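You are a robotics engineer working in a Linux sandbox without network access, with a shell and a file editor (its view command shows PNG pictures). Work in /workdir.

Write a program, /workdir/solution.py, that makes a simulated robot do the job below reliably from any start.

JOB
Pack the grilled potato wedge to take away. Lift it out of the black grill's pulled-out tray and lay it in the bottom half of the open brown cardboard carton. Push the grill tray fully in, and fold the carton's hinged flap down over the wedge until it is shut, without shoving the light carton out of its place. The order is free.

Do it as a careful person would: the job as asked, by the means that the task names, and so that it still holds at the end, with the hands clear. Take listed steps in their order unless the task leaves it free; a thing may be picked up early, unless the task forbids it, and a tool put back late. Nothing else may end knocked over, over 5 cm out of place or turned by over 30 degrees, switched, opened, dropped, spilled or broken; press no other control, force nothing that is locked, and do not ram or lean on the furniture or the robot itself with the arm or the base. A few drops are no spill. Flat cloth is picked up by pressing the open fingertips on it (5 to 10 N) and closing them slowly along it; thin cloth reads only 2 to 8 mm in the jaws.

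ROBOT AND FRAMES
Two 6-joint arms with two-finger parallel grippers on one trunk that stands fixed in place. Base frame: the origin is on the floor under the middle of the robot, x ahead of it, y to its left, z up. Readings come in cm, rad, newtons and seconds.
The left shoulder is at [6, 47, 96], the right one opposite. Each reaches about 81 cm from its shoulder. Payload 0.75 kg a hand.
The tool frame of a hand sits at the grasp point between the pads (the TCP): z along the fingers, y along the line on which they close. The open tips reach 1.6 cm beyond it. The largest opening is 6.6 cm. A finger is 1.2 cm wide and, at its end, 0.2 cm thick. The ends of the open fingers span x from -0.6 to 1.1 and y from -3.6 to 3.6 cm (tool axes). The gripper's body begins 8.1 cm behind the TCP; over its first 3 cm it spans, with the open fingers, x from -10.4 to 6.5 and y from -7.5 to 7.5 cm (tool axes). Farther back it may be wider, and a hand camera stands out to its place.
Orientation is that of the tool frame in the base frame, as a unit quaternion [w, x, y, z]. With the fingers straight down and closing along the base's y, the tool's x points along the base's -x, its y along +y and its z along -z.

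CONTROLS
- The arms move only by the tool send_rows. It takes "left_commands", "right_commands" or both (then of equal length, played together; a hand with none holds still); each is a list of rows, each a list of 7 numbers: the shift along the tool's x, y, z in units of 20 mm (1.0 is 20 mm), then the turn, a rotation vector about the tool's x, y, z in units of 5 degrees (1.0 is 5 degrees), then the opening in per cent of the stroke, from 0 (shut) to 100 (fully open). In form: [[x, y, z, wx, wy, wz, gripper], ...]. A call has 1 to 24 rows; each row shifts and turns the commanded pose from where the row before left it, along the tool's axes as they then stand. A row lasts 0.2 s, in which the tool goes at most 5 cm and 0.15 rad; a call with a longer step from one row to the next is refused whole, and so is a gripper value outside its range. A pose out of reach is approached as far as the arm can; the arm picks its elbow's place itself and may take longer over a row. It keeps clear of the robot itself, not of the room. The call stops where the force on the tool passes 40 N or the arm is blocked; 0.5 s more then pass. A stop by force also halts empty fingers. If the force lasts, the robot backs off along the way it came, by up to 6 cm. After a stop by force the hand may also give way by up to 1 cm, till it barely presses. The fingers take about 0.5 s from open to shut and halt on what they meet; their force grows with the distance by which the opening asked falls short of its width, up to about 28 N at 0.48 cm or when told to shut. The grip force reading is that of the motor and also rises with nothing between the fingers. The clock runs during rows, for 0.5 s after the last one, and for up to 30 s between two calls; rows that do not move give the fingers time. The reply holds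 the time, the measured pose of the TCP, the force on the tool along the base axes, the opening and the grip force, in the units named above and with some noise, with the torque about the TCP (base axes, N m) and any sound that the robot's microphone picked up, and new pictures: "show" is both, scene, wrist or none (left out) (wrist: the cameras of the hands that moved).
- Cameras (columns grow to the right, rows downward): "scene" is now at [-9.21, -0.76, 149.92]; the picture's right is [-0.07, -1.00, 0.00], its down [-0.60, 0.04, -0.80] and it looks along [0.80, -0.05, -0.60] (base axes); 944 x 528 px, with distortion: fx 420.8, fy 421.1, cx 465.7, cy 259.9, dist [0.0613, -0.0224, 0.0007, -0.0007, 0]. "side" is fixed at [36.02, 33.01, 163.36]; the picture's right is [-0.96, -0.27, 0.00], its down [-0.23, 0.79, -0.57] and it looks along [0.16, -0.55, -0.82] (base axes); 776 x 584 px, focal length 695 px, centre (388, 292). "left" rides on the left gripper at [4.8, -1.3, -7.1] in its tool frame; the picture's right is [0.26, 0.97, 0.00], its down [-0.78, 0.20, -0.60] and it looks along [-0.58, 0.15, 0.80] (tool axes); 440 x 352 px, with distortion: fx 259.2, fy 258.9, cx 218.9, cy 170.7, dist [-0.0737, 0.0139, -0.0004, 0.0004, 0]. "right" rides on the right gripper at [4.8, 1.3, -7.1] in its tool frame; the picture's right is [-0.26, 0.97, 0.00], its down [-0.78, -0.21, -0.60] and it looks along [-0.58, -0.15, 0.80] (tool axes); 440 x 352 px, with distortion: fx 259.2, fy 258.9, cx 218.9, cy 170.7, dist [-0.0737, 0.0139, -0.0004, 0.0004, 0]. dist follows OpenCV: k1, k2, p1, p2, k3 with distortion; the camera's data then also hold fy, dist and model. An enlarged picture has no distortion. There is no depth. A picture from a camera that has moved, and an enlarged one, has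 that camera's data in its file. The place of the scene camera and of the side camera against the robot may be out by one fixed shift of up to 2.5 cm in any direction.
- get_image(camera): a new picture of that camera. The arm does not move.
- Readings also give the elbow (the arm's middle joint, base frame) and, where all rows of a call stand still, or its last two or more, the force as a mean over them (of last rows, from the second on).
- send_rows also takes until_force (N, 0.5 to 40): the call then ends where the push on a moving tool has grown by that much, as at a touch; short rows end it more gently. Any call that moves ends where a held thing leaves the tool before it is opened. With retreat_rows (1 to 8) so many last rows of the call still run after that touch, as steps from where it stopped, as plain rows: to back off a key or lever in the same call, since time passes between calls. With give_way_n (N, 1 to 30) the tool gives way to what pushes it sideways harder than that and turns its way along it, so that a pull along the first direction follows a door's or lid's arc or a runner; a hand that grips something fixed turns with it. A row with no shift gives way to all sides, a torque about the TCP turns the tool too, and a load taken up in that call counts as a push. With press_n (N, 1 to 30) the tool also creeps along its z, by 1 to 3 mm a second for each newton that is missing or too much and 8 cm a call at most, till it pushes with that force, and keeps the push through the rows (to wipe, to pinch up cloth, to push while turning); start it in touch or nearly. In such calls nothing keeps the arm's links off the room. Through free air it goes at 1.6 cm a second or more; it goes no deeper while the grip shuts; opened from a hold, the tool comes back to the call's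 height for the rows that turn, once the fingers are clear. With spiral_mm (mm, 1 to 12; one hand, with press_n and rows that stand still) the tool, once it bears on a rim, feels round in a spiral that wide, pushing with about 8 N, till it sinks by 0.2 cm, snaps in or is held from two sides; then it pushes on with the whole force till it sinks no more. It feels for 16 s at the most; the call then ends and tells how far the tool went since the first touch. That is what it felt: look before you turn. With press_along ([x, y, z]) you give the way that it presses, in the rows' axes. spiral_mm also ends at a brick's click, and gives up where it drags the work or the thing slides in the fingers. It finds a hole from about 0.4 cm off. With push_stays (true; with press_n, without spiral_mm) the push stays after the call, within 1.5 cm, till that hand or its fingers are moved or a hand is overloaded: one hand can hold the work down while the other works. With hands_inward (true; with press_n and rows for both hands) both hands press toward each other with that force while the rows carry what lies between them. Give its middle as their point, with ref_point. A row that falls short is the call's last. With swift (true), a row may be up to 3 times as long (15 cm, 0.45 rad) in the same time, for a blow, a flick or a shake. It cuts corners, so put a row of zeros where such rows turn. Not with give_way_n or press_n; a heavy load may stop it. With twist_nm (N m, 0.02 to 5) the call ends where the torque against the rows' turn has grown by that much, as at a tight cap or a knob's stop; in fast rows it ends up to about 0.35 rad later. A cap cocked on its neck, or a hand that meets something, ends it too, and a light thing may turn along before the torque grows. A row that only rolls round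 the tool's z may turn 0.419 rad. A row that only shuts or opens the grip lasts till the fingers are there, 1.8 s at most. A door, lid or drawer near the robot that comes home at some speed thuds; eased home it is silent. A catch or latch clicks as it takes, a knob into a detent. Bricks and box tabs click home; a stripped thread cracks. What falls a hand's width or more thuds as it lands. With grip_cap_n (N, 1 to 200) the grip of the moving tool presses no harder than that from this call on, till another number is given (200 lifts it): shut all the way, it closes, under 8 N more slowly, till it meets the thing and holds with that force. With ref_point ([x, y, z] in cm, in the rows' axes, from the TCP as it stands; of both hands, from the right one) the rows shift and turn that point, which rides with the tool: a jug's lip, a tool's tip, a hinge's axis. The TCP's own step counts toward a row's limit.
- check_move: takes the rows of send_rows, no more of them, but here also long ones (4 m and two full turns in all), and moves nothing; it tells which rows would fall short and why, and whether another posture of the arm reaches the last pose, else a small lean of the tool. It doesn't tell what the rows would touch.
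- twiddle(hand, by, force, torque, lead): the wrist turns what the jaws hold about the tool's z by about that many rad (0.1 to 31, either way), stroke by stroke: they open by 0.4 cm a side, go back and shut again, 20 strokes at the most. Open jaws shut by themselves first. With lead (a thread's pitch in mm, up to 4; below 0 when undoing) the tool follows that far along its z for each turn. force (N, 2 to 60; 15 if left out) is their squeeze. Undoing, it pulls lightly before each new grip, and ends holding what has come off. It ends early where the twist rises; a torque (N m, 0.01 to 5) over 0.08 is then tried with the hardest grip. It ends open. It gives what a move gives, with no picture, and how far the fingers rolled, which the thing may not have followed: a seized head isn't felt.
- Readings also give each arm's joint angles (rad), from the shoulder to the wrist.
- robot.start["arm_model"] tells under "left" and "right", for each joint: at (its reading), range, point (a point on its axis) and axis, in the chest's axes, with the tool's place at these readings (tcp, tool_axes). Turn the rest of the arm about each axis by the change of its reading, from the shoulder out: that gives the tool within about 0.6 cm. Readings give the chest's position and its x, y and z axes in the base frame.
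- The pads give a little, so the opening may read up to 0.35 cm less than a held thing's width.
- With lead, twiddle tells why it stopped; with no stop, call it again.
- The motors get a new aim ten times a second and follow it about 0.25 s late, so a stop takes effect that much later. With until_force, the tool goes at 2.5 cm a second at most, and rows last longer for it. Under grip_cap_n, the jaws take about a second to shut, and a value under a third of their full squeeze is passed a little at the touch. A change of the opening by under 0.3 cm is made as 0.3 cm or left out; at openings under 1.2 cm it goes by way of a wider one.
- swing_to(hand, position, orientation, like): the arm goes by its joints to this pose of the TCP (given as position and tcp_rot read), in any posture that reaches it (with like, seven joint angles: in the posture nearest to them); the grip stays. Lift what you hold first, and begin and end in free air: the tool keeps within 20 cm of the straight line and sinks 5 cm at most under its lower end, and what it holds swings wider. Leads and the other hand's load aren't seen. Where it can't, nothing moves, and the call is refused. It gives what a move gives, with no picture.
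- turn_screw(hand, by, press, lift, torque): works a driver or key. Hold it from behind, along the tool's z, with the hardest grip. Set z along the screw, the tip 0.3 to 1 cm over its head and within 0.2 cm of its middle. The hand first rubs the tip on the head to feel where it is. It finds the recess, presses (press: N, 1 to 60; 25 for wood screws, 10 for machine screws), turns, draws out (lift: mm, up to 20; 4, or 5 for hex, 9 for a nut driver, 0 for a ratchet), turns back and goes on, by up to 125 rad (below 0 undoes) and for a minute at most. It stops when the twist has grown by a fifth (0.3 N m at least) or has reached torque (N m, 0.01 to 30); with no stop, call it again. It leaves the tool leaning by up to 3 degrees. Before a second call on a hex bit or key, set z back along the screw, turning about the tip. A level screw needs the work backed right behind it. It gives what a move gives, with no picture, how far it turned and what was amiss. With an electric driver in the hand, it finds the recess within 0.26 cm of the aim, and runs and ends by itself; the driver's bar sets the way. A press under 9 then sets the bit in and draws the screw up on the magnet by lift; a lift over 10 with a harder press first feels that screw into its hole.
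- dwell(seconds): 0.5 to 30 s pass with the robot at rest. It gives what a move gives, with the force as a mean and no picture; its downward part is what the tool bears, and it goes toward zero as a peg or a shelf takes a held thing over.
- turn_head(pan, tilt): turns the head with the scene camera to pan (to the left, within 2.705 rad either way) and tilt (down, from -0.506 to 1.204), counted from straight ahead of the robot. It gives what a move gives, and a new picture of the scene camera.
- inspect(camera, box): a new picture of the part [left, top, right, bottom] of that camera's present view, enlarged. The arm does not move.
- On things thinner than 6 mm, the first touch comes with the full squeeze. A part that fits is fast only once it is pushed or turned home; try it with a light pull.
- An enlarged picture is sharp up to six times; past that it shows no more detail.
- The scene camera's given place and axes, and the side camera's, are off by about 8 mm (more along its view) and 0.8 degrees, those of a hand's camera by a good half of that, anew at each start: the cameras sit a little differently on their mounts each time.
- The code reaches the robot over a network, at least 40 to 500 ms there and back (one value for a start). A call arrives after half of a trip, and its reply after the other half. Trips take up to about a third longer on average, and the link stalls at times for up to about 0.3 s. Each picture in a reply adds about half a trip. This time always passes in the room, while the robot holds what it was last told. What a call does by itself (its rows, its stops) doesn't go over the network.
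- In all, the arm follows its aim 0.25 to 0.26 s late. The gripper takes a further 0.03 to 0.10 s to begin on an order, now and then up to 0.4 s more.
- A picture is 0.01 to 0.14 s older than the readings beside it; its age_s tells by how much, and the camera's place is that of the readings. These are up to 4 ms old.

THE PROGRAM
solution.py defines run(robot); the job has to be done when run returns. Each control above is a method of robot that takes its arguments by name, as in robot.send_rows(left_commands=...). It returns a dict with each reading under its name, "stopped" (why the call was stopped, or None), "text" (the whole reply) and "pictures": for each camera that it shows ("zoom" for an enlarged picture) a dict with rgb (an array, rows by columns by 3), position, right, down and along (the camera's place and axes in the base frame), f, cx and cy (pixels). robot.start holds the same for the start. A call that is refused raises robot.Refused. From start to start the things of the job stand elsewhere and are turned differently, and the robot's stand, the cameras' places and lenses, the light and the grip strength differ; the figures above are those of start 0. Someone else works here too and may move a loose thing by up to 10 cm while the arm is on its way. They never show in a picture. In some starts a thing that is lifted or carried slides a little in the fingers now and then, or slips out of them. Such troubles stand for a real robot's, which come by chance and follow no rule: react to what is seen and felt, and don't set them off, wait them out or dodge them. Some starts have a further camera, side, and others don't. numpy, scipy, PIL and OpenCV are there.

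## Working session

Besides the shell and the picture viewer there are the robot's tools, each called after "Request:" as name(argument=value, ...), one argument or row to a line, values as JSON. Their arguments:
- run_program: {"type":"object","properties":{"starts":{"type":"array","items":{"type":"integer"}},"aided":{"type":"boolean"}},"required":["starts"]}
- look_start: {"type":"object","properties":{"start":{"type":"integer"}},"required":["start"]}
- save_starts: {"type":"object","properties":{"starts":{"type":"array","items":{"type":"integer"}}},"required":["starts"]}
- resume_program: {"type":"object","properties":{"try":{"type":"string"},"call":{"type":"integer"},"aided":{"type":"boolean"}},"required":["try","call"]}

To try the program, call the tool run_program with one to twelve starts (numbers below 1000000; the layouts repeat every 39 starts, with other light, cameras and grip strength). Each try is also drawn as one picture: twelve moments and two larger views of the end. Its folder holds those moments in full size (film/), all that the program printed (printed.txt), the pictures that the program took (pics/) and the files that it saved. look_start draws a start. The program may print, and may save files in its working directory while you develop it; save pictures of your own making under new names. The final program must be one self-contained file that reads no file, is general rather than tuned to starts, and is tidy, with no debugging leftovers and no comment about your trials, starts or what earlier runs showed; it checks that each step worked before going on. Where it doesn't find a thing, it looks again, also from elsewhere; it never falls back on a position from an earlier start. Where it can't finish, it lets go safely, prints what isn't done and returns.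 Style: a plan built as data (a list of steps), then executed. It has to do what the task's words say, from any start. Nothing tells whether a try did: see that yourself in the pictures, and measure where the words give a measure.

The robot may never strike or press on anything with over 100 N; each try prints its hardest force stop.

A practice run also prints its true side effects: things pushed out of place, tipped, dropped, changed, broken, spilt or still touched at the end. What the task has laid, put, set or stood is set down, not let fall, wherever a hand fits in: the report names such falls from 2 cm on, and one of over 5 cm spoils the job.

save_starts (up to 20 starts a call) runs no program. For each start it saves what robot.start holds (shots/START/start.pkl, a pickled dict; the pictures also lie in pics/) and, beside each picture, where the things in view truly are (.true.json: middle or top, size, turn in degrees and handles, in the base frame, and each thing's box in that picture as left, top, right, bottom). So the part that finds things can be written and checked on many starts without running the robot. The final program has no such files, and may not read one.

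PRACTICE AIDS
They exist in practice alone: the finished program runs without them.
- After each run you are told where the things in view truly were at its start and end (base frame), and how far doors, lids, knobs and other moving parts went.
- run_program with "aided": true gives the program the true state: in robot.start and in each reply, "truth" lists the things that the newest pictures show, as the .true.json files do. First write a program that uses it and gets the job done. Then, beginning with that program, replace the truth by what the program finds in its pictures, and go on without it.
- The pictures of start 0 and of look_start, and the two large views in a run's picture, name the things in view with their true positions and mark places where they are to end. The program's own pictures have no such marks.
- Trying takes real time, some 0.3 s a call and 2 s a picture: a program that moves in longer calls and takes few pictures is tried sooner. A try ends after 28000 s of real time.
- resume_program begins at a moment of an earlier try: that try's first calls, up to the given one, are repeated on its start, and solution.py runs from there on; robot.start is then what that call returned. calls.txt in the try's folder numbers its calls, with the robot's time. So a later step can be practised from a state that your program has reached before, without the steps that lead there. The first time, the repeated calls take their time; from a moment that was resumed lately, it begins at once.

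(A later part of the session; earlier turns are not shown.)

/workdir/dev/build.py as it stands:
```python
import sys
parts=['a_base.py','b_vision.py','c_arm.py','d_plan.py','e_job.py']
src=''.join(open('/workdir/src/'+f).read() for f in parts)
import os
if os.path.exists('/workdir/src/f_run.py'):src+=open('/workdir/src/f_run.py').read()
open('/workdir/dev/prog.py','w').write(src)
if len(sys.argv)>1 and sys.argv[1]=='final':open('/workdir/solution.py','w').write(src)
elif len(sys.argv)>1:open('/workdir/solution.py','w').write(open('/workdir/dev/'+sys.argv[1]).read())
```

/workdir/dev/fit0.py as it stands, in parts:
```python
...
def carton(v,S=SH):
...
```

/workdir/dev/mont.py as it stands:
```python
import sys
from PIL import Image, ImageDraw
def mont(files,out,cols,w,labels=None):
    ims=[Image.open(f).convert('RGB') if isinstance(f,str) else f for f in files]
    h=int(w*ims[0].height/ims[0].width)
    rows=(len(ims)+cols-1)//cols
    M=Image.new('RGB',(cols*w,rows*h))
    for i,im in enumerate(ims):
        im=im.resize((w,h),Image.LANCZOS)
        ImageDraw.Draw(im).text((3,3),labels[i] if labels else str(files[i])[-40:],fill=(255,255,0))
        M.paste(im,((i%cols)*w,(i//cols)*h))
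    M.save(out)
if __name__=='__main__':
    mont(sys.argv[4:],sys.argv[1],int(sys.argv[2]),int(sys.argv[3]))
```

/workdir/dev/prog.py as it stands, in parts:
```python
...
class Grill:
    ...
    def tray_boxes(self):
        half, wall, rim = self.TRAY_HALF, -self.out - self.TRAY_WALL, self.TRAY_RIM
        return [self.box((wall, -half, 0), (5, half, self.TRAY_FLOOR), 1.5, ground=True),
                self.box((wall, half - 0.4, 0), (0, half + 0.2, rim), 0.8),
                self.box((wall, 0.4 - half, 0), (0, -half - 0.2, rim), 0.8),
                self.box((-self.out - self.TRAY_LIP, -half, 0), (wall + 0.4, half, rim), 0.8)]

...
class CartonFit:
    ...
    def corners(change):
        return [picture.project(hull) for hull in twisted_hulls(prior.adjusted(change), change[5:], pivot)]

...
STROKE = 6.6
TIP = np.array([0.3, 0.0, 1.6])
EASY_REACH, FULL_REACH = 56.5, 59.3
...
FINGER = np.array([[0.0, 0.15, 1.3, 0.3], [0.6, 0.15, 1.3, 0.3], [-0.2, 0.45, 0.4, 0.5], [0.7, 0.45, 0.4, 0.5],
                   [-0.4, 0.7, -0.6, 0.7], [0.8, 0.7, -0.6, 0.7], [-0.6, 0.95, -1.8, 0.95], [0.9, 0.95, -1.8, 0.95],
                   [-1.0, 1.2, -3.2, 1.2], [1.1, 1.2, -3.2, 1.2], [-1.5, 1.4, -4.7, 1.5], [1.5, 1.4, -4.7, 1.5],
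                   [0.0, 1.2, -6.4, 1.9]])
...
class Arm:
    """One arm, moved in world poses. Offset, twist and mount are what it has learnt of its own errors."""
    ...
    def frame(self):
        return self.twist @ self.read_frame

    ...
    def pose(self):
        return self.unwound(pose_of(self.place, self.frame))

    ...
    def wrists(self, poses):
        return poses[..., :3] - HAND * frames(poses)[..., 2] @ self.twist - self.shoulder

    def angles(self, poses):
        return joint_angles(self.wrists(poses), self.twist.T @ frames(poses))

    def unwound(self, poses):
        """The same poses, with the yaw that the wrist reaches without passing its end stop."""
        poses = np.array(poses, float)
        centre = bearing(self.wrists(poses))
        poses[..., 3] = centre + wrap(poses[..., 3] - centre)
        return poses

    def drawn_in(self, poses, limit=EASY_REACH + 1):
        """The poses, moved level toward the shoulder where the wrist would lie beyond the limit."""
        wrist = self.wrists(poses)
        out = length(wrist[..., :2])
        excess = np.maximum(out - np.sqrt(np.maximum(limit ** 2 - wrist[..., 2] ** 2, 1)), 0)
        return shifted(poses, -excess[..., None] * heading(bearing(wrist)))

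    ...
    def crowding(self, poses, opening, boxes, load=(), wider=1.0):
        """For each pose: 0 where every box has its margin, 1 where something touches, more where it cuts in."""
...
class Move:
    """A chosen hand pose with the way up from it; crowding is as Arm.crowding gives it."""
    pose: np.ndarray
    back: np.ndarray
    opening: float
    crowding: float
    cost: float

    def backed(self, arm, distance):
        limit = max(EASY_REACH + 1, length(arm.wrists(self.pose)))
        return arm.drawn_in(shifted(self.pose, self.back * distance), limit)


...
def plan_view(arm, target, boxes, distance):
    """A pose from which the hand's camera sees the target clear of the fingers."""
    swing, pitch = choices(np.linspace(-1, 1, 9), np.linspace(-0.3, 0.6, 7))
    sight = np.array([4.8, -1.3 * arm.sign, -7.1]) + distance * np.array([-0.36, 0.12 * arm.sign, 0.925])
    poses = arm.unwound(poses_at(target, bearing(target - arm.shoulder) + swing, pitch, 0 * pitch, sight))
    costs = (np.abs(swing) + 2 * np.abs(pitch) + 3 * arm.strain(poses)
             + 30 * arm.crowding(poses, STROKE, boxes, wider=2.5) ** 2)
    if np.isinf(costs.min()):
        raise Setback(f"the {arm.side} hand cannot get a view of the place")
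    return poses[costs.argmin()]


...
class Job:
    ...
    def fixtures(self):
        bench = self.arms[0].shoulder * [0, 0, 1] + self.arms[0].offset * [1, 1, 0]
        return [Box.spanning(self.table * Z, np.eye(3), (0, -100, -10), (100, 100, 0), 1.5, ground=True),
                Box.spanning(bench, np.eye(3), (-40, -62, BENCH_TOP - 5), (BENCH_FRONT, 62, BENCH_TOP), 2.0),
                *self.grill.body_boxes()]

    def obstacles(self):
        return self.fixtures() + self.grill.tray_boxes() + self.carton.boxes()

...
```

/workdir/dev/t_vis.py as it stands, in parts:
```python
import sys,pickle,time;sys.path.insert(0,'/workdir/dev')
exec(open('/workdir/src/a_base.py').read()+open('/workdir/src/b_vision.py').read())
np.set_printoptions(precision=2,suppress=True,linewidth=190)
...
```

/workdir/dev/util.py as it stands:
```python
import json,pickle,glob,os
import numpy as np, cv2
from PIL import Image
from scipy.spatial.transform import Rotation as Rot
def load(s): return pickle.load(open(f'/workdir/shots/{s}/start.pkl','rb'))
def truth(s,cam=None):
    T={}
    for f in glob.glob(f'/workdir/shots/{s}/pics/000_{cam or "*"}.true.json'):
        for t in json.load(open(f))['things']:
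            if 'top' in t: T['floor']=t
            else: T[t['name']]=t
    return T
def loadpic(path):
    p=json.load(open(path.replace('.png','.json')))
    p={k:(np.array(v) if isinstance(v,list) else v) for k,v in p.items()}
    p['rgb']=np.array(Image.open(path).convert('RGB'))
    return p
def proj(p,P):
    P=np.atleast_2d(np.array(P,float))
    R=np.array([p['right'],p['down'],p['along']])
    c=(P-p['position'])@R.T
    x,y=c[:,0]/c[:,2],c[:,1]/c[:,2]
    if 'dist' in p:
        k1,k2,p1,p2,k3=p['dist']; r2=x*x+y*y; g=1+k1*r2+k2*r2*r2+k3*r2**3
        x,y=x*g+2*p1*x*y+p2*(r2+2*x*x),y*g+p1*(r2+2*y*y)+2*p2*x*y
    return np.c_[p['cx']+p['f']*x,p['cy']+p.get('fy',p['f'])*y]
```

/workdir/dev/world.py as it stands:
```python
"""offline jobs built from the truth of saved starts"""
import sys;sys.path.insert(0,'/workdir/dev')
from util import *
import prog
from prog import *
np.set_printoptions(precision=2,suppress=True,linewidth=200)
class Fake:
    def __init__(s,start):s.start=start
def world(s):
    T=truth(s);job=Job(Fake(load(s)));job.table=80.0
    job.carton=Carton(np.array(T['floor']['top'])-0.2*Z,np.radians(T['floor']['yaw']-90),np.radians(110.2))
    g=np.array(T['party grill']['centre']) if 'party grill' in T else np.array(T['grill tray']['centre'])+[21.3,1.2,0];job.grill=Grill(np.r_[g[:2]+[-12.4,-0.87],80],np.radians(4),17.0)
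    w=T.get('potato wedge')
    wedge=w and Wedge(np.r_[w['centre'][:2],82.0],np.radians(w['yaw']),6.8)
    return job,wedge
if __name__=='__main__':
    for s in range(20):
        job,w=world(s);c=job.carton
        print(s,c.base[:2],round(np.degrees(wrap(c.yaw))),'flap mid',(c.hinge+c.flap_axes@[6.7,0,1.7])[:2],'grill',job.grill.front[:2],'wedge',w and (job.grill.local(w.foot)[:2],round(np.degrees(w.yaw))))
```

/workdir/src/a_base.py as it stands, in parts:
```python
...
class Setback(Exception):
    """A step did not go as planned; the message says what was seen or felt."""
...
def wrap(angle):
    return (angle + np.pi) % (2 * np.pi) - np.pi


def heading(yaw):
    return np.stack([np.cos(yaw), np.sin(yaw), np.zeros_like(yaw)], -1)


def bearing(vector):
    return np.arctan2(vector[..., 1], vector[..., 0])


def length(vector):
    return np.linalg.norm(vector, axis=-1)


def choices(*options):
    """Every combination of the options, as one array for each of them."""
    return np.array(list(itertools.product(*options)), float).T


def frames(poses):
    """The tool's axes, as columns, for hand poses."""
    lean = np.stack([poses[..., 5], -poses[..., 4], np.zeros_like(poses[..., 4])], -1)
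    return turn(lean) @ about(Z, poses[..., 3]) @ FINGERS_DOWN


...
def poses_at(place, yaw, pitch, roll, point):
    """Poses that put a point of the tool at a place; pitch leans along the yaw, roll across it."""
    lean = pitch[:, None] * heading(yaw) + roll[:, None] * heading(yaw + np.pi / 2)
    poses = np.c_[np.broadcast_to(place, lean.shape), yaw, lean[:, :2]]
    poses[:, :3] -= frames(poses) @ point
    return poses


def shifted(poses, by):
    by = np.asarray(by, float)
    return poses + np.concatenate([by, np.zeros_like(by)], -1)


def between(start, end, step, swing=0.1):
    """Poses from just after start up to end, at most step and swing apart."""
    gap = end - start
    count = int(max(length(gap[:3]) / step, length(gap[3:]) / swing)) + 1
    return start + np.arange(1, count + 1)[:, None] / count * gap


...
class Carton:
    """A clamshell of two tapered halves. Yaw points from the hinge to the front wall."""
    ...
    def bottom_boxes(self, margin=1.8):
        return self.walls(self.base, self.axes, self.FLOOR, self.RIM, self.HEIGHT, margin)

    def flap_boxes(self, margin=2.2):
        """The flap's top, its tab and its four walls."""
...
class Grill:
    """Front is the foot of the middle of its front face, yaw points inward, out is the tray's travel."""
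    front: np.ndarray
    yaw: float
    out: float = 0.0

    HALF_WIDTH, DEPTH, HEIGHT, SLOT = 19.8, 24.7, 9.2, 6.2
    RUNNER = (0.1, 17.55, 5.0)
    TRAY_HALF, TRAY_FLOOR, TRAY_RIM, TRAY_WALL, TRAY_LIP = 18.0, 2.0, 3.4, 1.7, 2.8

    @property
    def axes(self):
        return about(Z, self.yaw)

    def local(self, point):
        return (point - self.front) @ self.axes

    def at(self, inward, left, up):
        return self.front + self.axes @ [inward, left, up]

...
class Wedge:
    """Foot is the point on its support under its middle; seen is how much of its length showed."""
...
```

```bash
cd /workdir; cat > src/d_plan.py <<'E'


# --------------------------------------------------------------------------------- choosing poses

GRIP_FORCE, PINCH_OPENING, RELEASE_OPENING = 4.0, 2.7, 3.2
PITCHES = np.arange(-4, 6) * 0.15


@dataclass(frozen=True)
class Move:
    """A chosen hand pose with the way up from it; crowding is as Arm.crowding gives it."""
    pose: np.ndarray
    back: np.ndarray
    crowding: float
    cost: float

    def backed(self, arm, distance):
        limit = max(EASY_REACH + 1, length(arm.wrists(self.pose)))
        return arm.drawn_in(shifted(self.pose, self.back * distance), limit)


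@dataclass(frozen=True)
class Hold:
    """The hand's lean against the level wedge, and how far from the wedge's middle it grips."""
    pitch: float
    roll: float
    shift: float = 0.0

    @property
    def load(self):
        """Points along the wedge, in the tool frame."""
        along = np.array([-np.cos(self.pitch), 0, np.sin(self.pitch)])
        up = np.array([-np.sin(self.pitch), 0, -np.cos(self.pitch)])
        return lower_corner(self.pitch) + 0.7 * up + (np.linspace(-2.8, 2.8, 5) - self.shift)[:, None] * along


def lower_corner(pitch):
    """The part of the fingers' ends that is lowest at this pitch, in the tool frame."""
    return TIP + 0.6 * np.clip(np.asarray(pitch) / 0.15, -1, 1)[..., None] * X


def resting(poses, height, opening, load=()):
    """The poses, raised or lowered till the lowest part of the fingers or their load is at this height."""
    up = frames(poses)[..., 2, :]
    lowest = up @ TIP - 0.6 * np.abs(up[..., 0]) - (opening / 2 + 0.2) * np.abs(up[..., 1])
    if len(load):
        lowest = np.minimum(lowest, (up @ load.T).min(-1) - Wedge.HALF_HEIGHT)
    return shifted(poses, (height - lowest - poses[..., 2])[..., None] * Z)


def cheapest(arm, poses, backs, costs, opening, boxes, load=(), keep=200):
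    """Adds strain and crowding, at each pose and on the way up from it, to the costs; returns the best and its index."""
    costs, crowd = costs + arm.strain(poses), np.full(len(poses), np.inf)
    total = crowd.copy()
    live = np.flatnonzero(np.isfinite(costs))
    if len(live):
        crowd[live] = arm.crowding(poses[live], opening, boxes, load)
        live = live[np.argsort(costs[live] + 12 * crowd[live] ** 2)[:keep]]
        limit = np.maximum(EASY_REACH + 1, length(arm.wrists(poses[live])))
        for distance in (3, 6, 9, 13):
            raised = arm.drawn_in(shifted(poses[live], backs[live] * distance), limit)
            crowd[live] = np.maximum(crowd[live], arm.crowding(raised, opening, boxes, load))
            costs[live] += np.minimum(arm.strain(raised), 10) / 4
        total[live] = costs[live] + 12 * crowd[live] ** 2
    best = total.argmin()
    return Move(poses[best], backs[best], crowd[best], total[best]), best


def plan_laying(arm, carton, boxes, hold, changes, yaw_now=None):
    """The best pose for setting the wedge down on the carton's floor; changes are those of pitch to try."""
    yaw, change, rocking, spot = choices(np.radians(np.arange(0, 360, 15)), changes, (-0.2, 0, 0.2), range(9))
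    aside = np.where(spot > 0, 1.3, 0)[:, None] * heading(carton.yaw + spot * np.pi / 4)
    poses = poses_at(carton.base + aside, yaw, hold.pitch + change, hold.roll + rocking, hold.load.mean(0))
    poses = arm.unwound(resting(poses, carton.base[2] + Carton.THICKNESS, 2 * Wedge.HALF_WIDTH, hold.load))
    costs = 6 * np.abs(change) + 4 * np.abs(rocking) + 0.4 * (spot > 0)
    costs += 0 if yaw_now is None else 0.4 * np.abs(poses[:, 3] - yaw_now)
    return cheapest(arm, poses, np.tile(Z, (len(poses), 1)), costs, RELEASE_OPENING, boxes, hold.load, keep=80)[0]


def plan_grasp(arm, wedge, boxes, roll, later):
    """The best pinch across the wedge, and its hold; later gives the further cost of each pitch on either side.

    One side of the wedge slopes, so the hand rolls to bring the finger on the skin side lower.
    """
    side, skew, pitch, shift = choices((1, -1), (-0.4, -0.2, 0, 0.2, 0.4), PITCHES, (-1.3, -0.7, 0, 0.7, 1.3))
    yaw = wedge.yaw + np.pi * (side < 0)
    spot = wedge.foot + shift[:, None] * heading(yaw)
    poses = poses_at(spot, yaw + skew, pitch, -side * roll, lower_corner(pitch))
    poses = arm.unwound(resting(poses, wedge.foot[2], PINCH_OPENING))
    costs = (6 * np.abs(skew) + 2.5 * pitch ** 2 + 1.5 * shift ** 2 + 0.2 * np.abs(arm.angles(poses)[:, 5])
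             + [later.get(key, 0) for key in zip(side, pitch)])
    backs = heading(yaw + skew) * -np.sin(pitch)[:, None] + np.cos(pitch)[:, None] * Z
    move, best = cheapest(arm, poses, backs, costs, PINCH_OPENING, boxes)
    return move, Hold(pitch[best], -side[best] * roll, shift[best])


def eased(corners, step):
    """A path past the corners, with rounded turns, that starts and ends slowly."""
    path = np.concatenate([corners[:1] * 2] + [between(a, b, step, 0.12) for a, b in zip(corners, corners[1:])]
                          + [corners[-1:] * 2])
    return (path[:-2] + path[1:-1] + path[2:])[1:] / 3


def plan_carry(arm, end, load, carton, grill, boxes):
    """A level path to over the end pose, as low as will clear the rims, so that a slip does no harm."""
    start, table = arm.pose, carton.base[2]
    limit = max(EASY_REACH + 1, length(arm.wrists(np.array([start, end]))).max())
    detours = [[]] + [[np.r_[carton.base + radius * heading(angle), start[3:] + share * (end - start)[3:]]]
                      for radius, angle, share in choices((12, 17), np.arange(12) * np.pi / 6, (0.2, 0.6, 1)).T]
    best = (np.inf, None)
    for height in (4.7, 7, 11, 15, 19, 23):
        for detour in detours:
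            path = np.r_[[start], eased([start, *detour, end], 2.6)]
            path = arm.drawn_in(resting(path, table + height, 2 * Wedge.HALF_WIDTH, load), limit)
            over_edge = (grill.local(path[:, :3])[:, 0] < -Grill.TABLE_EDGE).sum()
            cost = 0.35 * height + 0.12 * len(path) + over_edge + 2 * np.isinf(arm.strain(path)).sum()
            if cost < best[0]:
                ends = np.r_[between(start, path[0], 2), between(path[-1], end, 2)]
                cost += 20 * max(arm.crowding(path, arm.width, boxes, load).max(),
                                 arm.crowding(ends, arm.width, boxes, load).max() - 0.3) ** 2
                best = min(best, (cost, path), key=lambda route: route[0])
    return best[1]


def plan_push(arm, grill, boxes):
    """Poses of the shut fingers just before the tray's front and just short of where it is in."""
    options = []
    for left, first, last in choices((0, -6, 6), (-0.15, 0, 0.15, 0.3), (0.3, 0.45, 0.6)).T:
        tips = np.array([grill.at(-Grill.TRAY_LIP - back, left, 1.3) for back in (max(grill.out, 0) + 3.4, 3)])
        start, end = arm.unwound(poses_at(tips, np.full(2, grill.yaw), np.array([first, last]), np.zeros(2), TIP))
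        path = np.r_[between(shifted(start, 8 * Z), start, 2), between(start, shifted(end, 2.5 * grill.axes[:, 0]), 2)]
        cost = 12 * arm.crowding(path, 0, boxes).max() ** 2 + arm.strain(path).max()
        options.append((cost + 0.05 * abs(left) + last - first, len(options), start, end))
    cost, _, start, end = min(options)
    if cost > 15:
        raise Setback("there is no room for the hand before the tray")
    return start, end


def on_flap(arm, carton, turns, aside, gap=0.0):
    """Poses that lay the shut fingers against the flap's top; turns are the last three numbers of each pose."""
    axes, boxes = carton.flap_axes, carton.flap_boxes()
    outward = np.interp(carton.flap, (1.0, 1.9), (10.6, 9.8))
    poses = np.c_[carton.hinge + (aside[:, None] * Y + [outward, 0, Carton.FLAP_DEPTH]) @ axes.T, turns]
    poses[:, :3] -= frames(poses) @ TIP
    fingers = np.r_[FINGER[:8], FINGER[:8] * [1, -1, 1, 1]]
    for _ in range(4):
        centres = poses[:, None, :3] + fingers[:, :3] @ np.swapaxes(frames(poses), 1, 2)
        depth = (fingers[:, 3] - boxes[0].distance(centres)).max(1)
        poses = shifted(poses, np.maximum(depth, 0)[:, None] * axes[:, 2])
    return arm.unwound(shifted(poses, gap * axes[:, 2]))


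def plan_folding(arm, carton, boxes):
    """The cost of the best way for this arm to fold the flap, and its poses from behind the flap to shut."""
    spin, toward, along, aside = choices(np.arange(12) * np.pi / 6, np.arange(-3, 4) * 0.2, np.arange(-4, 5) * 0.25,
                                         (-3, 0, 3))
    lean = toward[:, None] * heading(carton.yaw) + along[:, None] * heading(carton.yaw + np.pi / 2)
    turns = np.c_[carton.yaw + spin, lean[:, :2]]
    costs = 3 * (toward - 0.35) ** 2 + 1.5 * along ** 2 + 0.2 * np.abs(aside)
    stages = [(carton.flap, 3.0), (0, 0)] + [(flap, 0) for flap in np.linspace(carton.flap, 0, 6)[:-1]]
    crowd, strain = np.zeros((2, len(costs)))
    for flap, gap in stages:
        live = np.argsort(costs + strain + 12 * crowd ** 2)[:len(costs) if gap else 400]
        costs[np.setdiff1d(np.arange(len(costs)), live)] = np.inf
        stage = replace(carton, flap=flap)
        poses = on_flap(arm, stage, turns[live], aside[live], gap)
        strain[live] = np.maximum(strain[live], arm.strain(poses) + 0.1 * np.abs(arm.angles(poses)[:, 5]))
        touchable = [replace(box, ground=not gap) for box in stage.flap_boxes(1.5)]
        crowd[live] = np.maximum(crowd[live], arm.crowding(poses, 0, boxes + stage.bottom_boxes() + touchable))
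    costs += strain + 12 * crowd ** 2
    best = [costs.argmin()]
    arc = [(carton.flap, 3.0)] + [(flap, 0) for flap in np.linspace(carton.flap, 0, int(carton.flap / 0.07) + 2)]
    return costs.min(), np.concatenate([on_flap(arm, replace(carton, flap=flap), turns[best], aside[best], gap)
                                        for flap, gap in arc])


def plan_view(arm, target, boxes, distance):
    """A pose from which the hand's camera sees the target clear of the fingers."""
    swing, pitch = choices(np.linspace(-1, 1, 9), np.linspace(-0.3, 0.6, 7))
    sight = np.array([4.8, -1.3 * arm.sign, -7.1]) + distance * np.array([-0.36, 0.12 * arm.sign, 0.925])
    poses = arm.unwound(poses_at(target, bearing(target - arm.shoulder) + swing, pitch, 0 * pitch, sight))
    costs = (np.abs(swing) + 2 * np.abs(pitch) + 3 * arm.strain(poses)
             + 30 * arm.crowding(poses, STROKE, boxes, wider=2.5) ** 2)
    if np.isinf(costs.min()):
        raise Setback(f"the {arm.side} hand cannot get a view of the place")
    return poses[costs.argmin()]
E
python3 - <<'E'
s=open('/workdir/src/a_base.py').read()
s=s.replace("    poses[:, :3] -= frames(poses) @ point\n","    poses[:, :3] -= (frames(poses) @ point[..., None])[..., 0]\n")
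s=s.replace("    HALF_WIDTH, DEPTH, HEIGHT, SLOT = 19.8, 24.7, 9.2, 6.2\n","    HALF_WIDTH, DEPTH, HEIGHT, SLOT, TABLE_EDGE = 19.8, 24.7, 9.2, 6.2, 20.0\n")
open('/workdir/src/a_base.py','w').write(s)
E
python3 dev/build.py; cat > dev/t_plan.py <<'E'
from world import *
import time
def put(arm,pose):
    arm.read_place=pose[:3].copy();arm.read_frame=frames(pose);arm.width=1.4
print(frames(np.array([0,0,0,0,.3,0.]))@lower_corner(.3),frames(np.array([0,0,0,0,.3,0.]))@TIP)
for s in (map(int,sys.argv[1:]) if sys.argv[1:] else range(20)):
    job,w=world(s);arm=job.arms[0];boxes=job.obstacles();t0=time.time()
    later={(side,p):min(plan_laying(arm,job.carton,boxes,Hold(p,-side*.21),(-.2,0,.2)).cost,30) for side in(1,-1) for p in PITCHES};t1=time.time()
    for sk in(0,np.pi):
        ww=replace(w,yaw=w.yaw+sk)
        g,h=plan_grasp(arm,ww,boxes,.21,later);t2=time.time()
        put(arm,g.backed(arm,2))
        l=plan_laying(arm,job.carton,boxes,h,(-.35,-.2,-.1,0,.1,.2,.35),arm.pose[3]);t3=time.time()
        p=plan_carry(arm,l.pose,h.load,job.carton,job.grill,boxes);t4=time.time()
        print(s,f'grasp c{g.crowding:.2f} {g.cost:.1f} p{h.pitch:.2f} s{h.shift} skew{wrap(2*(g.pose[3]-ww.yaw))/2:.1f}| lay c{l.crowding:.2f} {l.cost:.1f} dyaw {l.pose[3]-g.pose[3]:.1f} span {length(arm.wrists(l.pose)):.1f}| carry n{len(p)} z{p[:,2].max():.1f} c{arm.crowding(p,1.4,boxes,h.load).max():.2f} minx {job.grill.local(p[:,:3])[:,0].min():.0f} t {t1-t0:.1f} {t4-t3:.1f}')
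E
cd dev; python3 t_plan.py
```

```text
[-0.39  0.   -1.79] [ 0.19  0.   -1.62]
0 grasp c0.16 4.7 p-0.60 s0.7 skew0.2| lay c0.34 3.0 dyaw 0.8 span 56.9| carry n13 z92.8 c0.00 minx -8 t 1.7 2.8
0 grasp c0.29 8.9 p0.75 s-0.7 skew0.4| lay c0.23 3.2 dyaw 2.0 span 56.8| carry n21 z94.1 c0.00 minx -7 t 1.7 2.4
1 grasp c0.00 0.5 p0.15 s0.0 skew0.0| lay c0.07 0.5 dyaw 0.9 span 54.8| carry n14 z88.9 c0.00 minx -7 t 2.9 0.5
1 grasp c0.65 13.1 p0.75 s-0.7 skew0.4| lay c0.09 3.9 dyaw 1.3 span 53.2| carry n16 z90.1 c0.00 minx -7 t 2.9 0.6
2 grasp c0.11 4.5 p0.45 s0.0 skew0.4| lay c0.24 1.9 dyaw 2.0 span 53.5| carry n21 z89.3 c0.26 minx -8 t 2.5 1.0
2 grasp c0.00 0.7 p0.15 s0.0 skew0.0| lay c0.08 0.7 dyaw 0.9 span 56.9| carry n18 z88.9 c0.00 minx -8 t 2.5 0.4
3 grasp c0.00 0.1 p0.00 s0.0 skew0.0| lay c0.02 1.0 dyaw 2.4 span 54.7| carry n23 z88.8 c0.00 minx -10 t 2.5 0.4
3 grasp c0.00 0.1 p0.00 s0.0 skew0.0| lay c0.03 0.5 dyaw -1.0 span 54.6| carry n18 z88.8 c0.00 minx -9 t 2.5 0.4
4 grasp c0.11 1.6 p0.45 s0.0 skew-0.0| lay c0.13 0.7 dyaw 0.2 span 54.5| carry n18 z93.0 c0.00 minx -6 t 3.9 1.0
4 grasp c0.01 0.2 p0.15 s0.0 skew-0.0| lay c0.09 0.4 dyaw 0.7 span 48.9| carry n18 z92.9 c0.00 minx -5 t 3.9 1.0
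5 grasp c0.00 0.1 p0.00 s0.0 skew0.0| lay c0.08 0.5 dyaw -1.0 span 53.3| carry n15 z88.8 c0.00 minx -13 t 4.7 0.4
5 grasp c0.00 0.0 p0.00 s0.0 skew0.0| lay c0.08 0.2 dyaw -0.3 span 45.6| carry n16 z88.8 c0.00 minx -13 t 4.7 0.4
6 grasp c0.01 0.4 p0.00 s0.0 skew0.0| lay c0.02 0.1 dyaw 0.0 span 55.7| carry n17 z100.8 c0.00 minx -15 t 4.5 1.7
6 grasp c0.00 0.2 p-0.15 s0.0 skew-0.0| lay c0.00 0.7 dyaw 0.8 span 49.6| carry n24 z92.8 c0.00 minx -13 t 4.5 0.9
7 grasp c0.01 1.1 p0.30 s-0.7 skew0.0| lay c0.06 0.3 dyaw -0.5 span 40.4| carry n9 z89.0 c0.00 minx -12 t 4.1 0.3
7 grasp c0.05 0.9 p-0.15 s-0.7 skew0.0| lay c0.00 0.5 dyaw -0.3 span 51.1| carry n8 z88.8 c0.00 minx -12 t 4.1 0.2
8 grasp c0.12 1.9 p0.45 s-0.7 skew0.0| lay c0.23 1.1 dyaw 0.1 span 54.9| carry n13 z86.7 c0.24 minx -10 t 3.3 0.3
8 grasp c0.06 0.5 p0.30 s0.0 skew-0.0| lay c0.00 0.1 dyaw 0.1 span 48.0| carry n13 z89.0 c0.13 minx -10 t 3.3 0.4
9 grasp c0.53 10.6 p0.60 s-1.3 skew-0.0| lay c0.22 3.6 dyaw 1.0 span 55.9| carry n16 z102.1 c0.00 minx -9 t 2.0 2.2
9 grasp c0.36 10.1 p0.60 s-1.3 skew0.4| lay c0.23 3.5 dyaw 0.1 span 57.2| carry n16 z101.6 c0.00 minx -8 t 2.0 3.0
10 grasp c0.00 0.2 p0.00 s0.0 skew-0.0| lay c0.01 0.1 dyaw 0.1 span 40.0| carry n10 z88.8 c0.00 minx -14 t 5.0 0.3
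10 grasp c0.22 2.4 p-0.30 s0.0 skew0.2| lay c0.03 0.6 dyaw 0.4 span 44.5| carry n9 z88.8 c0.08 minx -14 t 5.0 0.2
11 grasp c0.00 1.0 p0.30 s0.0 skew0.0| lay c0.10 0.9 dyaw -0.7 span 56.1| carry n20 z93.0 c0.00 minx -11 t 1.9 0.9
11 grasp c0.00 0.4 p0.30 s0.0 skew0.0| lay c0.07 0.3 dyaw 0.4 span 55.3| carry n20 z97.0 c0.00 minx -11 t 1.9 1.1
12 grasp c0.20 1.9 p0.30 s-0.7 skew0.0| lay c0.00 0.2 dyaw 0.6 span 49.2| carry n16 z89.0 c0.00 minx -11 t 2.8 0.3
12 grasp c0.11 5.6 p0.60 s-0.7 skew-0.4| lay c0.24 1.3 dyaw -0.6 span 49.3| carry n26 z89.0 c0.11 minx -16 t 2.8 0.4
13 grasp c0.00 0.1 p0.00 s0.0 skew0.0| lay c0.00 0.4 dyaw 0.9 span 41.9| carry n15 z88.8 c0.00 minx -10 t 4.9 0.5
13 grasp c0.00 0.3 p0.15 s0.0 skew0.0| lay c0.04 0.4 dyaw -0.9 span 40.1| carry n15 z88.9 c0.00 minx -9 t 4.9 0.3
14 grasp c0.34 6.0 p0.75 s-0.7 skew-0.0| lay c0.20 2.3 dyaw 0.5 span 44.7| carry n12 z87.1 c1.01 minx -11 t 3.3 2.0
14 grasp c0.31 7.2 p-0.45 s1.3 skew-0.2| lay c0.08 1.2 dyaw -0.3 span 49.5| carry n14 z86.6 c1.01 minx -11 t 3.3 1.9
15 grasp c0.00 0.8 p0.45 s0.0 skew0.0| lay c0.12 0.4 dyaw -0.3 span 55.7| carry n18 z86.7 c0.19 minx -14 t 1.6 0.3
15 grasp c0.00 0.7 p0.30 s0.0 skew0.0| lay c0.03 1.0 dyaw 1.6 span 57.2| carry n17 z86.7 c0.29 minx -13 t 1.6 0.4
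16 grasp c0.00 0.6 p0.30 s0.0 skew0.0| lay c0.00 0.3 dyaw -0.4 span 55.8| carry n18 z89.0 c0.00 minx -14 t 1.9 0.4
16 grasp c0.00 0.7 p0.15 s0.0 skew0.0| lay c0.00 0.8 dyaw 0.6 span 57.5| carry n18 z88.9 c0.00 minx -15 t 1.9 0.3
17 grasp c0.00 0.3 p-0.15 s0.0 skew0.0| lay c0.00 0.6 dyaw 1.2 span 55.5| carry n13 z88.8 c0.00 minx -12 t 2.2 0.4
17 grasp c0.00 0.4 p0.15 s0.0 skew-0.0| lay c0.09 0.8 dyaw -1.4 span 55.7| carry n15 z88.9 c0.00 minx -12 t 2.2 0.4
18 grasp c0.17 0.7 p0.15 s0.0 skew0.0| lay c0.05 0.4 dyaw -0.9 span 54.5| carry n13 z88.9 c0.00 minx -15 t 2.8 0.3
18 grasp c0.70 13.4 p0.75 s-0.7 skew0.4| lay c0.15 2.4 dyaw 0.5 span 57.0| carry n14 z89.4 c0.00 minx -15 t 2.8 0.3
19 grasp c0.14 0.4 p0.15 s0.0 skew0.0| lay c0.08 0.1 dyaw -0.0 span 46.3| carry n9 z88.9 c0.00 minx -11 t 3.7 0.2
19 grasp c1.05 13.5 p0.00 s0.0 skew0.0| lay c0.06 0.1 dyaw -0.0 span 54.9| carry n9 z88.8 c0.00 minx -11 t 3.7 0.3
```

```bash
cd /workdir; for s in 3 5 10 13; do grep -m2 "wedge_in Wedge" runs/019_start$s/log.txt; done; python3 dev/mont.py /tmp/m.png 3 440 $(ls runs/019_start5/pics/*right.png | sed -n 3,8p); ls runs/019_start5/film | head -3
```

```text
> wedge_in Wedge([ 38.15 -33.8   80.7 ], 0.47, 6.59) [0.0s]
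> wedge_in Wedge([ 37.78 -35.2   80.7 ], 0.56, 6.49) [0.0s]
> wedge_in Wedge([ 43.35 -39.91  82.14], -0.01, 6.77) [0.0s]
> wedge_in Wedge([ 43.05 -38.96  82.14], -0.01, 6.34) [0.0s]
> wedge_in Wedge([ 37.24 -23.21  79.84], 2.49, 6.63) [0.0s]
> wedge_in Wedge([ 37.47 -22.44  79.84], 2.49, 6.37) [0.0s]
> wedge_in Wedge([ 35.23 -41.81  80.65], 0.95, 6.43) [0.0s]
> wedge_in Wedge([ 35.74 -43.05  80.65], 0.95, 5.28) [0.0s]
00_0s.png
01_19s.png
02_43s.png
```

View /workdir/start0/pics/000_side.png

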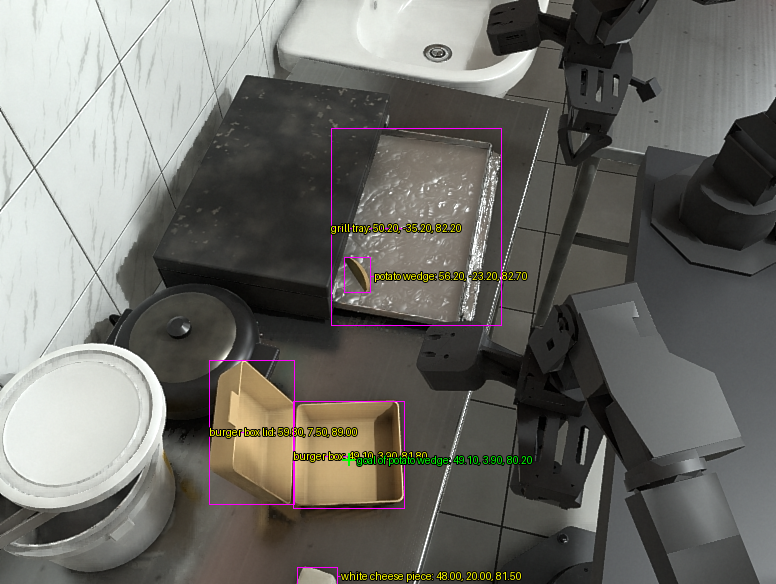

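```bash
cd /workdir; python3 - <<'E'
s=open('/workdir/src/d_plan.py').read()
s=s.replace("""    start, table = arm.pose, carton.base[2]
""","""    start, table = arm.pose, carton.base[2]
    boxes = boxes + carton.bottom_boxes(margin=1.1) + carton.flap_boxes()
""")
open('/workdir/src/d_plan.py','w').write(s)
s=open('/workdir/dev/t_plan.py').read()
s=s.replace("job.carton,job.grill,boxes);t4","job.carton,job.grill,job.fixtures()+job.grill.tray_boxes());t4").replace("in(0,np.pi):","in(0,):")
open('/workdir/dev/t_plan.py','w').write(s)
E
python3 dev/build.py; cat > dev/t_fold.py <<'E'
from world import *
import time
for s in (map(int,sys.argv[1:]) if sys.argv[1:] else range(20)):
    job,w=world(s);job.grill=replace(job.grill,out=0);boxes=job.fixtures()+job.grill.tray_boxes();c=job.carton;o=f'{s} '
    for arm in job.arms:
        t0=time.time();cost,P=plan_folding(arm,c,boxes)
        lean=np.r_[P[0,4:],0]@c.axes
        o+=f'| {arm.side[0]} {cost:5.1f} spin {np.degrees(wrap(P[0,3]-c.yaw)):4.0f} lean {lean[:2]} v {((P[-1,:3]+frames(P[-1])@TIP-c.base)@c.axes)} span {length(arm.wrists(P)).max():.1f} dyaw {np.ptp(P[:,3]):.0f} {time.time()-t0:.1f}s '
    print(o)
E
cd dev; python3 t_fold.py & python3 t_plan.py > /tmp/o.txt; wait; cat /tmp/o.txt
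```

```text
0 | r   inf spin    0 lean [-0.6 -1. ] v [ 3.98 -3.    7.77] span 68.6 dyaw 0 0.7s | l  45.5 spin    0 lean [-0.6  0.5] v [ 3.98 -3.    7.37] span 54.6 dyaw 0 0.7s 
1 | r   0.5 spin   60 lean [ 0.6 -0. ] v [3.98 0.   7.26] span 55.9 dyaw 0 0.7s | l   0.7 spin -150 lean [ 0.6  -0.25] v [3.98 0.   7.29] span 53.4 dyaw 0 0.7s 
2 | r   0.7 spin  150 lean [0.6  0.25] v [ 3.98 -0.    7.29] span 53.7 dyaw 0 0.7s | l   0.5 spin  -60 lean [ 0.6 -0. ] v [3.98 0.   7.26] span 52.5 dyaw 0 0.7s 
3 | r  36.1 spin  -90 lean [-0.4  1. ] v [ 3.98 -3.    7.54] span 59.2 dyaw 0 0.7s | l   0.5 spin   60 lean [0.6 0. ] v [3.98 0.   7.26] span 42.1 dyaw 0 0.7s 
4 | r   0.4 spin   60 lean [ 0.6 -0. ] v [ 3.98 -0.    7.26] span 46.8 dyaw 0 0.7s | l   2.7 spin -150 lean [ 0.6 -0.5] v [3.98 0.   7.31] span 58.3 dyaw 0 0.7s 
5 | r   8.1 spin  150 lean [0.2 0.5] v [ 3.98 -0.    7.19] span 59.0 dyaw 0 0.6s | l   0.9 spin   30 lean [ 0.6  -0.25] v [ 3.98 -0.    7.29] span 53.8 dyaw 0 0.7s 
6 | r   0.5 spin  -60 lean [0.6 0. ] v [3.98 0.   7.26] span 46.0 dyaw 0 0.7s | l   inf spin    0 lean [-0.6 -1. ] v [ 3.98 -3.    7.77] span 61.3 dyaw 0 0.7s 
7 | r   9.9 spin -150 lean [0.4 1. ] v [ 3.98 -3.    7.57] span 57.4 dyaw 0 0.7s | l   0.9 spin   30 lean [0.6 0. ] v [3.98 0.   7.29] span 51.4 dyaw 0 0.7s 
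8 | r  35.8 spin  -90 lean [-0.4  1. ] v [ 3.98 -3.    7.54] span 59.0 dyaw 0 0.7s | l   0.5 spin   60 lean [ 0.6 -0. ] v [3.98 0.   7.26] span 53.0 dyaw 0 0.7s 
9 | r   0.7 spin   30 lean [ 0.6 -0. ] v [ 3.98 -0.    7.29] span 54.3 dyaw 0 0.7s | l   3.5 spin -150 lean [ 0.4 -0.5] v [ 3.98 -0.    7.23] span 57.0 dyaw 0 0.8s 
10 | r   7.5 spin  150 lean [0.2 0.5] v [3.98 0.   7.19] span 58.5 dyaw 0 0.7s | l   0.8 spin   30 lean [ 0.6 -0. ] v [3.98 0.   7.29] span 53.1 dyaw 0 0.7s 
11 | r   0.5 spin  -30 lean [ 0.6 -0. ] v [3.98 0.   7.29] span 54.7 dyaw 0 0.7s | l  10.6 spin  150 lean [ 0.2 -1. ] v [3.98 3.   7.49] span 56.8 dyaw 0 0.7s 
12 | r   9.9 spin -150 lean [ 0.4  -0.75] v [3.98 0.   7.27] span 59.1 dyaw 0 0.7s | l  33.1 spin   90 lean [-0.2   0.25] v [3.98 0.   7.17] span 57.7 dyaw 0 0.7s 
13 | r  35.0 spin  150 lean [-0.4  -0.75] v [3.98 3.   7.27] span 57.7 dyaw 0 0.7s | l   3.1 spin  -30 lean [0.6  0.25] v [ 3.98 -3.    7.29] span 53.4 dyaw 0 0.7s 
14 | r   3.4 spin -150 lean [ 0.6 -0.5] v [3.98 0.   7.31] span 57.4 dyaw 0 0.6s | l  46.5 spin   90 lean [-0.6   0.75] v [ 3.98 -3.    7.45] span 59.0 dyaw 0 0.6s 
15 | r   inf spin    0 lean [-0.6 -1. ] v [ 3.98 -3.    7.77] span 62.0 dyaw 0 0.6s | l  28.5 spin  -30 lean [-0.2  1. ] v [ 3.98 -3.    7.49] span 53.1 dyaw 0 0.5s 
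16 | r   inf spin    0 lean [-0.6 -1. ] v [ 3.98 -3.    7.77] span 72.5 dyaw 0 0.5s | l   0.7 spin  -30 lean [ 0.6 -0. ] v [3.98 0.   7.29] span 48.4 dyaw 0 0.5s 
17 | r  51.3 spin  150 lean [-0.6   0.75] v [ 3.98 -3.    7.45] span 58.0 dyaw 0 0.5s | l   0.9 spin  150 lean [0.6  0.25] v [ 3.98 -0.    7.29] span 57.2 dyaw 0 0.6s 
18 | r   0.5 spin   60 lean [0.6 0. ] v [3.98 0.   7.26] span 54.7 dyaw 0 0.6s | l   0.7 spin -150 lean [ 0.6  -0.25] v [3.98 0.   7.29] span 54.4 dyaw 0 0.6s 
19 | r   0.5 spin   60 lean [ 0.6 -0. ] v [ 3.98 -0.    7.26] span 46.3 dyaw 0 0.5s | l   0.7 spin -150 lean [ 0.6  -0.25] v [3.98 0.   7.29] span 55.4 dyaw 0 0.5s 
[-0.39  0.   -1.79] [ 0.19  0.   -1.62]
0 grasp c0.16 4.7 p-0.60 s0.7 skew0.2| lay c0.34 3.0 dyaw 0.8 span 56.9| carry n13 z92.8 c0.00 minx -8 t 1.3 2.3
1 grasp c0.00 0.5 p0.15 s0.0 skew0.0| lay c0.07 0.5 dyaw 0.9 span 54.8| carry n14 z86.6 c0.30 minx -7 t 2.7 0.3
2 grasp c0.11 4.5 p0.45 s0.0 skew0.4| lay c0.24 1.9 dyaw 2.0 span 53.5| carry n26 z87.0 c0.40 minx -8 t 2.7 0.5
3 grasp c0.00 0.1 p0.00 s0.0 skew0.0| lay c0.02 1.0 dyaw 2.4 span 54.7| carry n23 z86.5 c0.37 minx -10 t 2.9 0.2
4 grasp c0.11 1.6 p0.45 s0.0 skew-0.0| lay c0.13 0.7 dyaw 0.2 span 54.5| carry n18 z93.0 c0.00 minx -6 t 3.6 0.8
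5 grasp c0.00 0.1 p0.00 s0.0 skew0.0| lay c0.08 0.5 dyaw -1.0 span 53.3| carry n15 z86.5 c0.30 minx -13 t 5.4 0.3
6 grasp c0.01 0.4 p0.00 s0.0 skew0.0| lay c0.02 0.1 dyaw 0.0 span 55.7| carry n17 z100.8 c0.00 minx -15 t 5.4 1.9
7 grasp c0.01 1.1 p0.30 s-0.7 skew0.0| lay c0.06 0.3 dyaw -0.5 span 40.4| carry n9 z86.7 c0.25 minx -12 t 5.6 0.3
8 grasp c0.12 1.9 p0.45 s-0.7 skew0.0| lay c0.23 1.1 dyaw 0.1 span 54.9| carry n12 z86.7 c0.29 minx -10 t 4.6 0.2
9 grasp c0.53 10.6 p0.60 s-1.3 skew-0.0| lay c0.22 3.6 dyaw 1.0 span 55.9| carry n16 z102.1 c0.00 minx -9 t 2.3 2.7
10 grasp c0.00 0.2 p0.00 s0.0 skew-0.0| lay c0.01 0.1 dyaw 0.1 span 40.0| carry n10 z86.5 c0.32 minx -14 t 5.3 0.3
11 grasp c0.00 1.0 p0.30 s0.0 skew0.0| lay c0.10 0.9 dyaw -0.7 span 56.1| carry n20 z93.0 c0.00 minx -11 t 2.8 1.5
12 grasp c0.20 1.9 p0.30 s-0.7 skew0.0| lay c0.00 0.2 dyaw 0.6 span 49.2| carry n16 z86.7 c0.24 minx -11 t 4.1 0.3
13 grasp c0.00 0.1 p0.00 s0.0 skew0.0| lay c0.00 0.4 dyaw 0.9 span 41.9| carry n15 z86.5 c0.32 minx -10 t 5.9 0.2
14 grasp c0.34 6.0 p0.75 s-0.7 skew-0.0| lay c0.20 2.3 dyaw 0.5 span 44.7| carry n12 z87.1 c1.01 minx -11 t 4.3 2.7
15 grasp c0.00 0.8 p0.45 s0.0 skew0.0| lay c0.12 0.4 dyaw -0.3 span 55.7| carry n17 z86.7 c0.26 minx -13 t 2.2 0.3
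16 grasp c0.00 0.6 p0.30 s0.0 skew0.0| lay c0.00 0.3 dyaw -0.4 span 55.8| carry n18 z86.7 c0.27 minx -14 t 2.6 0.2
17 grasp c0.00 0.3 p-0.15 s0.0 skew0.0| lay c0.00 0.6 dyaw 1.2 span 55.5| carry n13 z86.5 c0.27 minx -12 t 3.0 0.2
18 grasp c0.17 0.7 p0.15 s0.0 skew0.0| lay c0.05 0.4 dyaw -0.9 span 54.5| carry n13 z86.6 c0.32 minx -15 t 3.8 0.2
19 grasp c0.14 0.4 p0.15 s0.0 skew0.0| lay c0.08 0.1 dyaw -0.0 span 46.3| carry n9 z86.6 c0.24 minx -11 t 5.0 0.2
```

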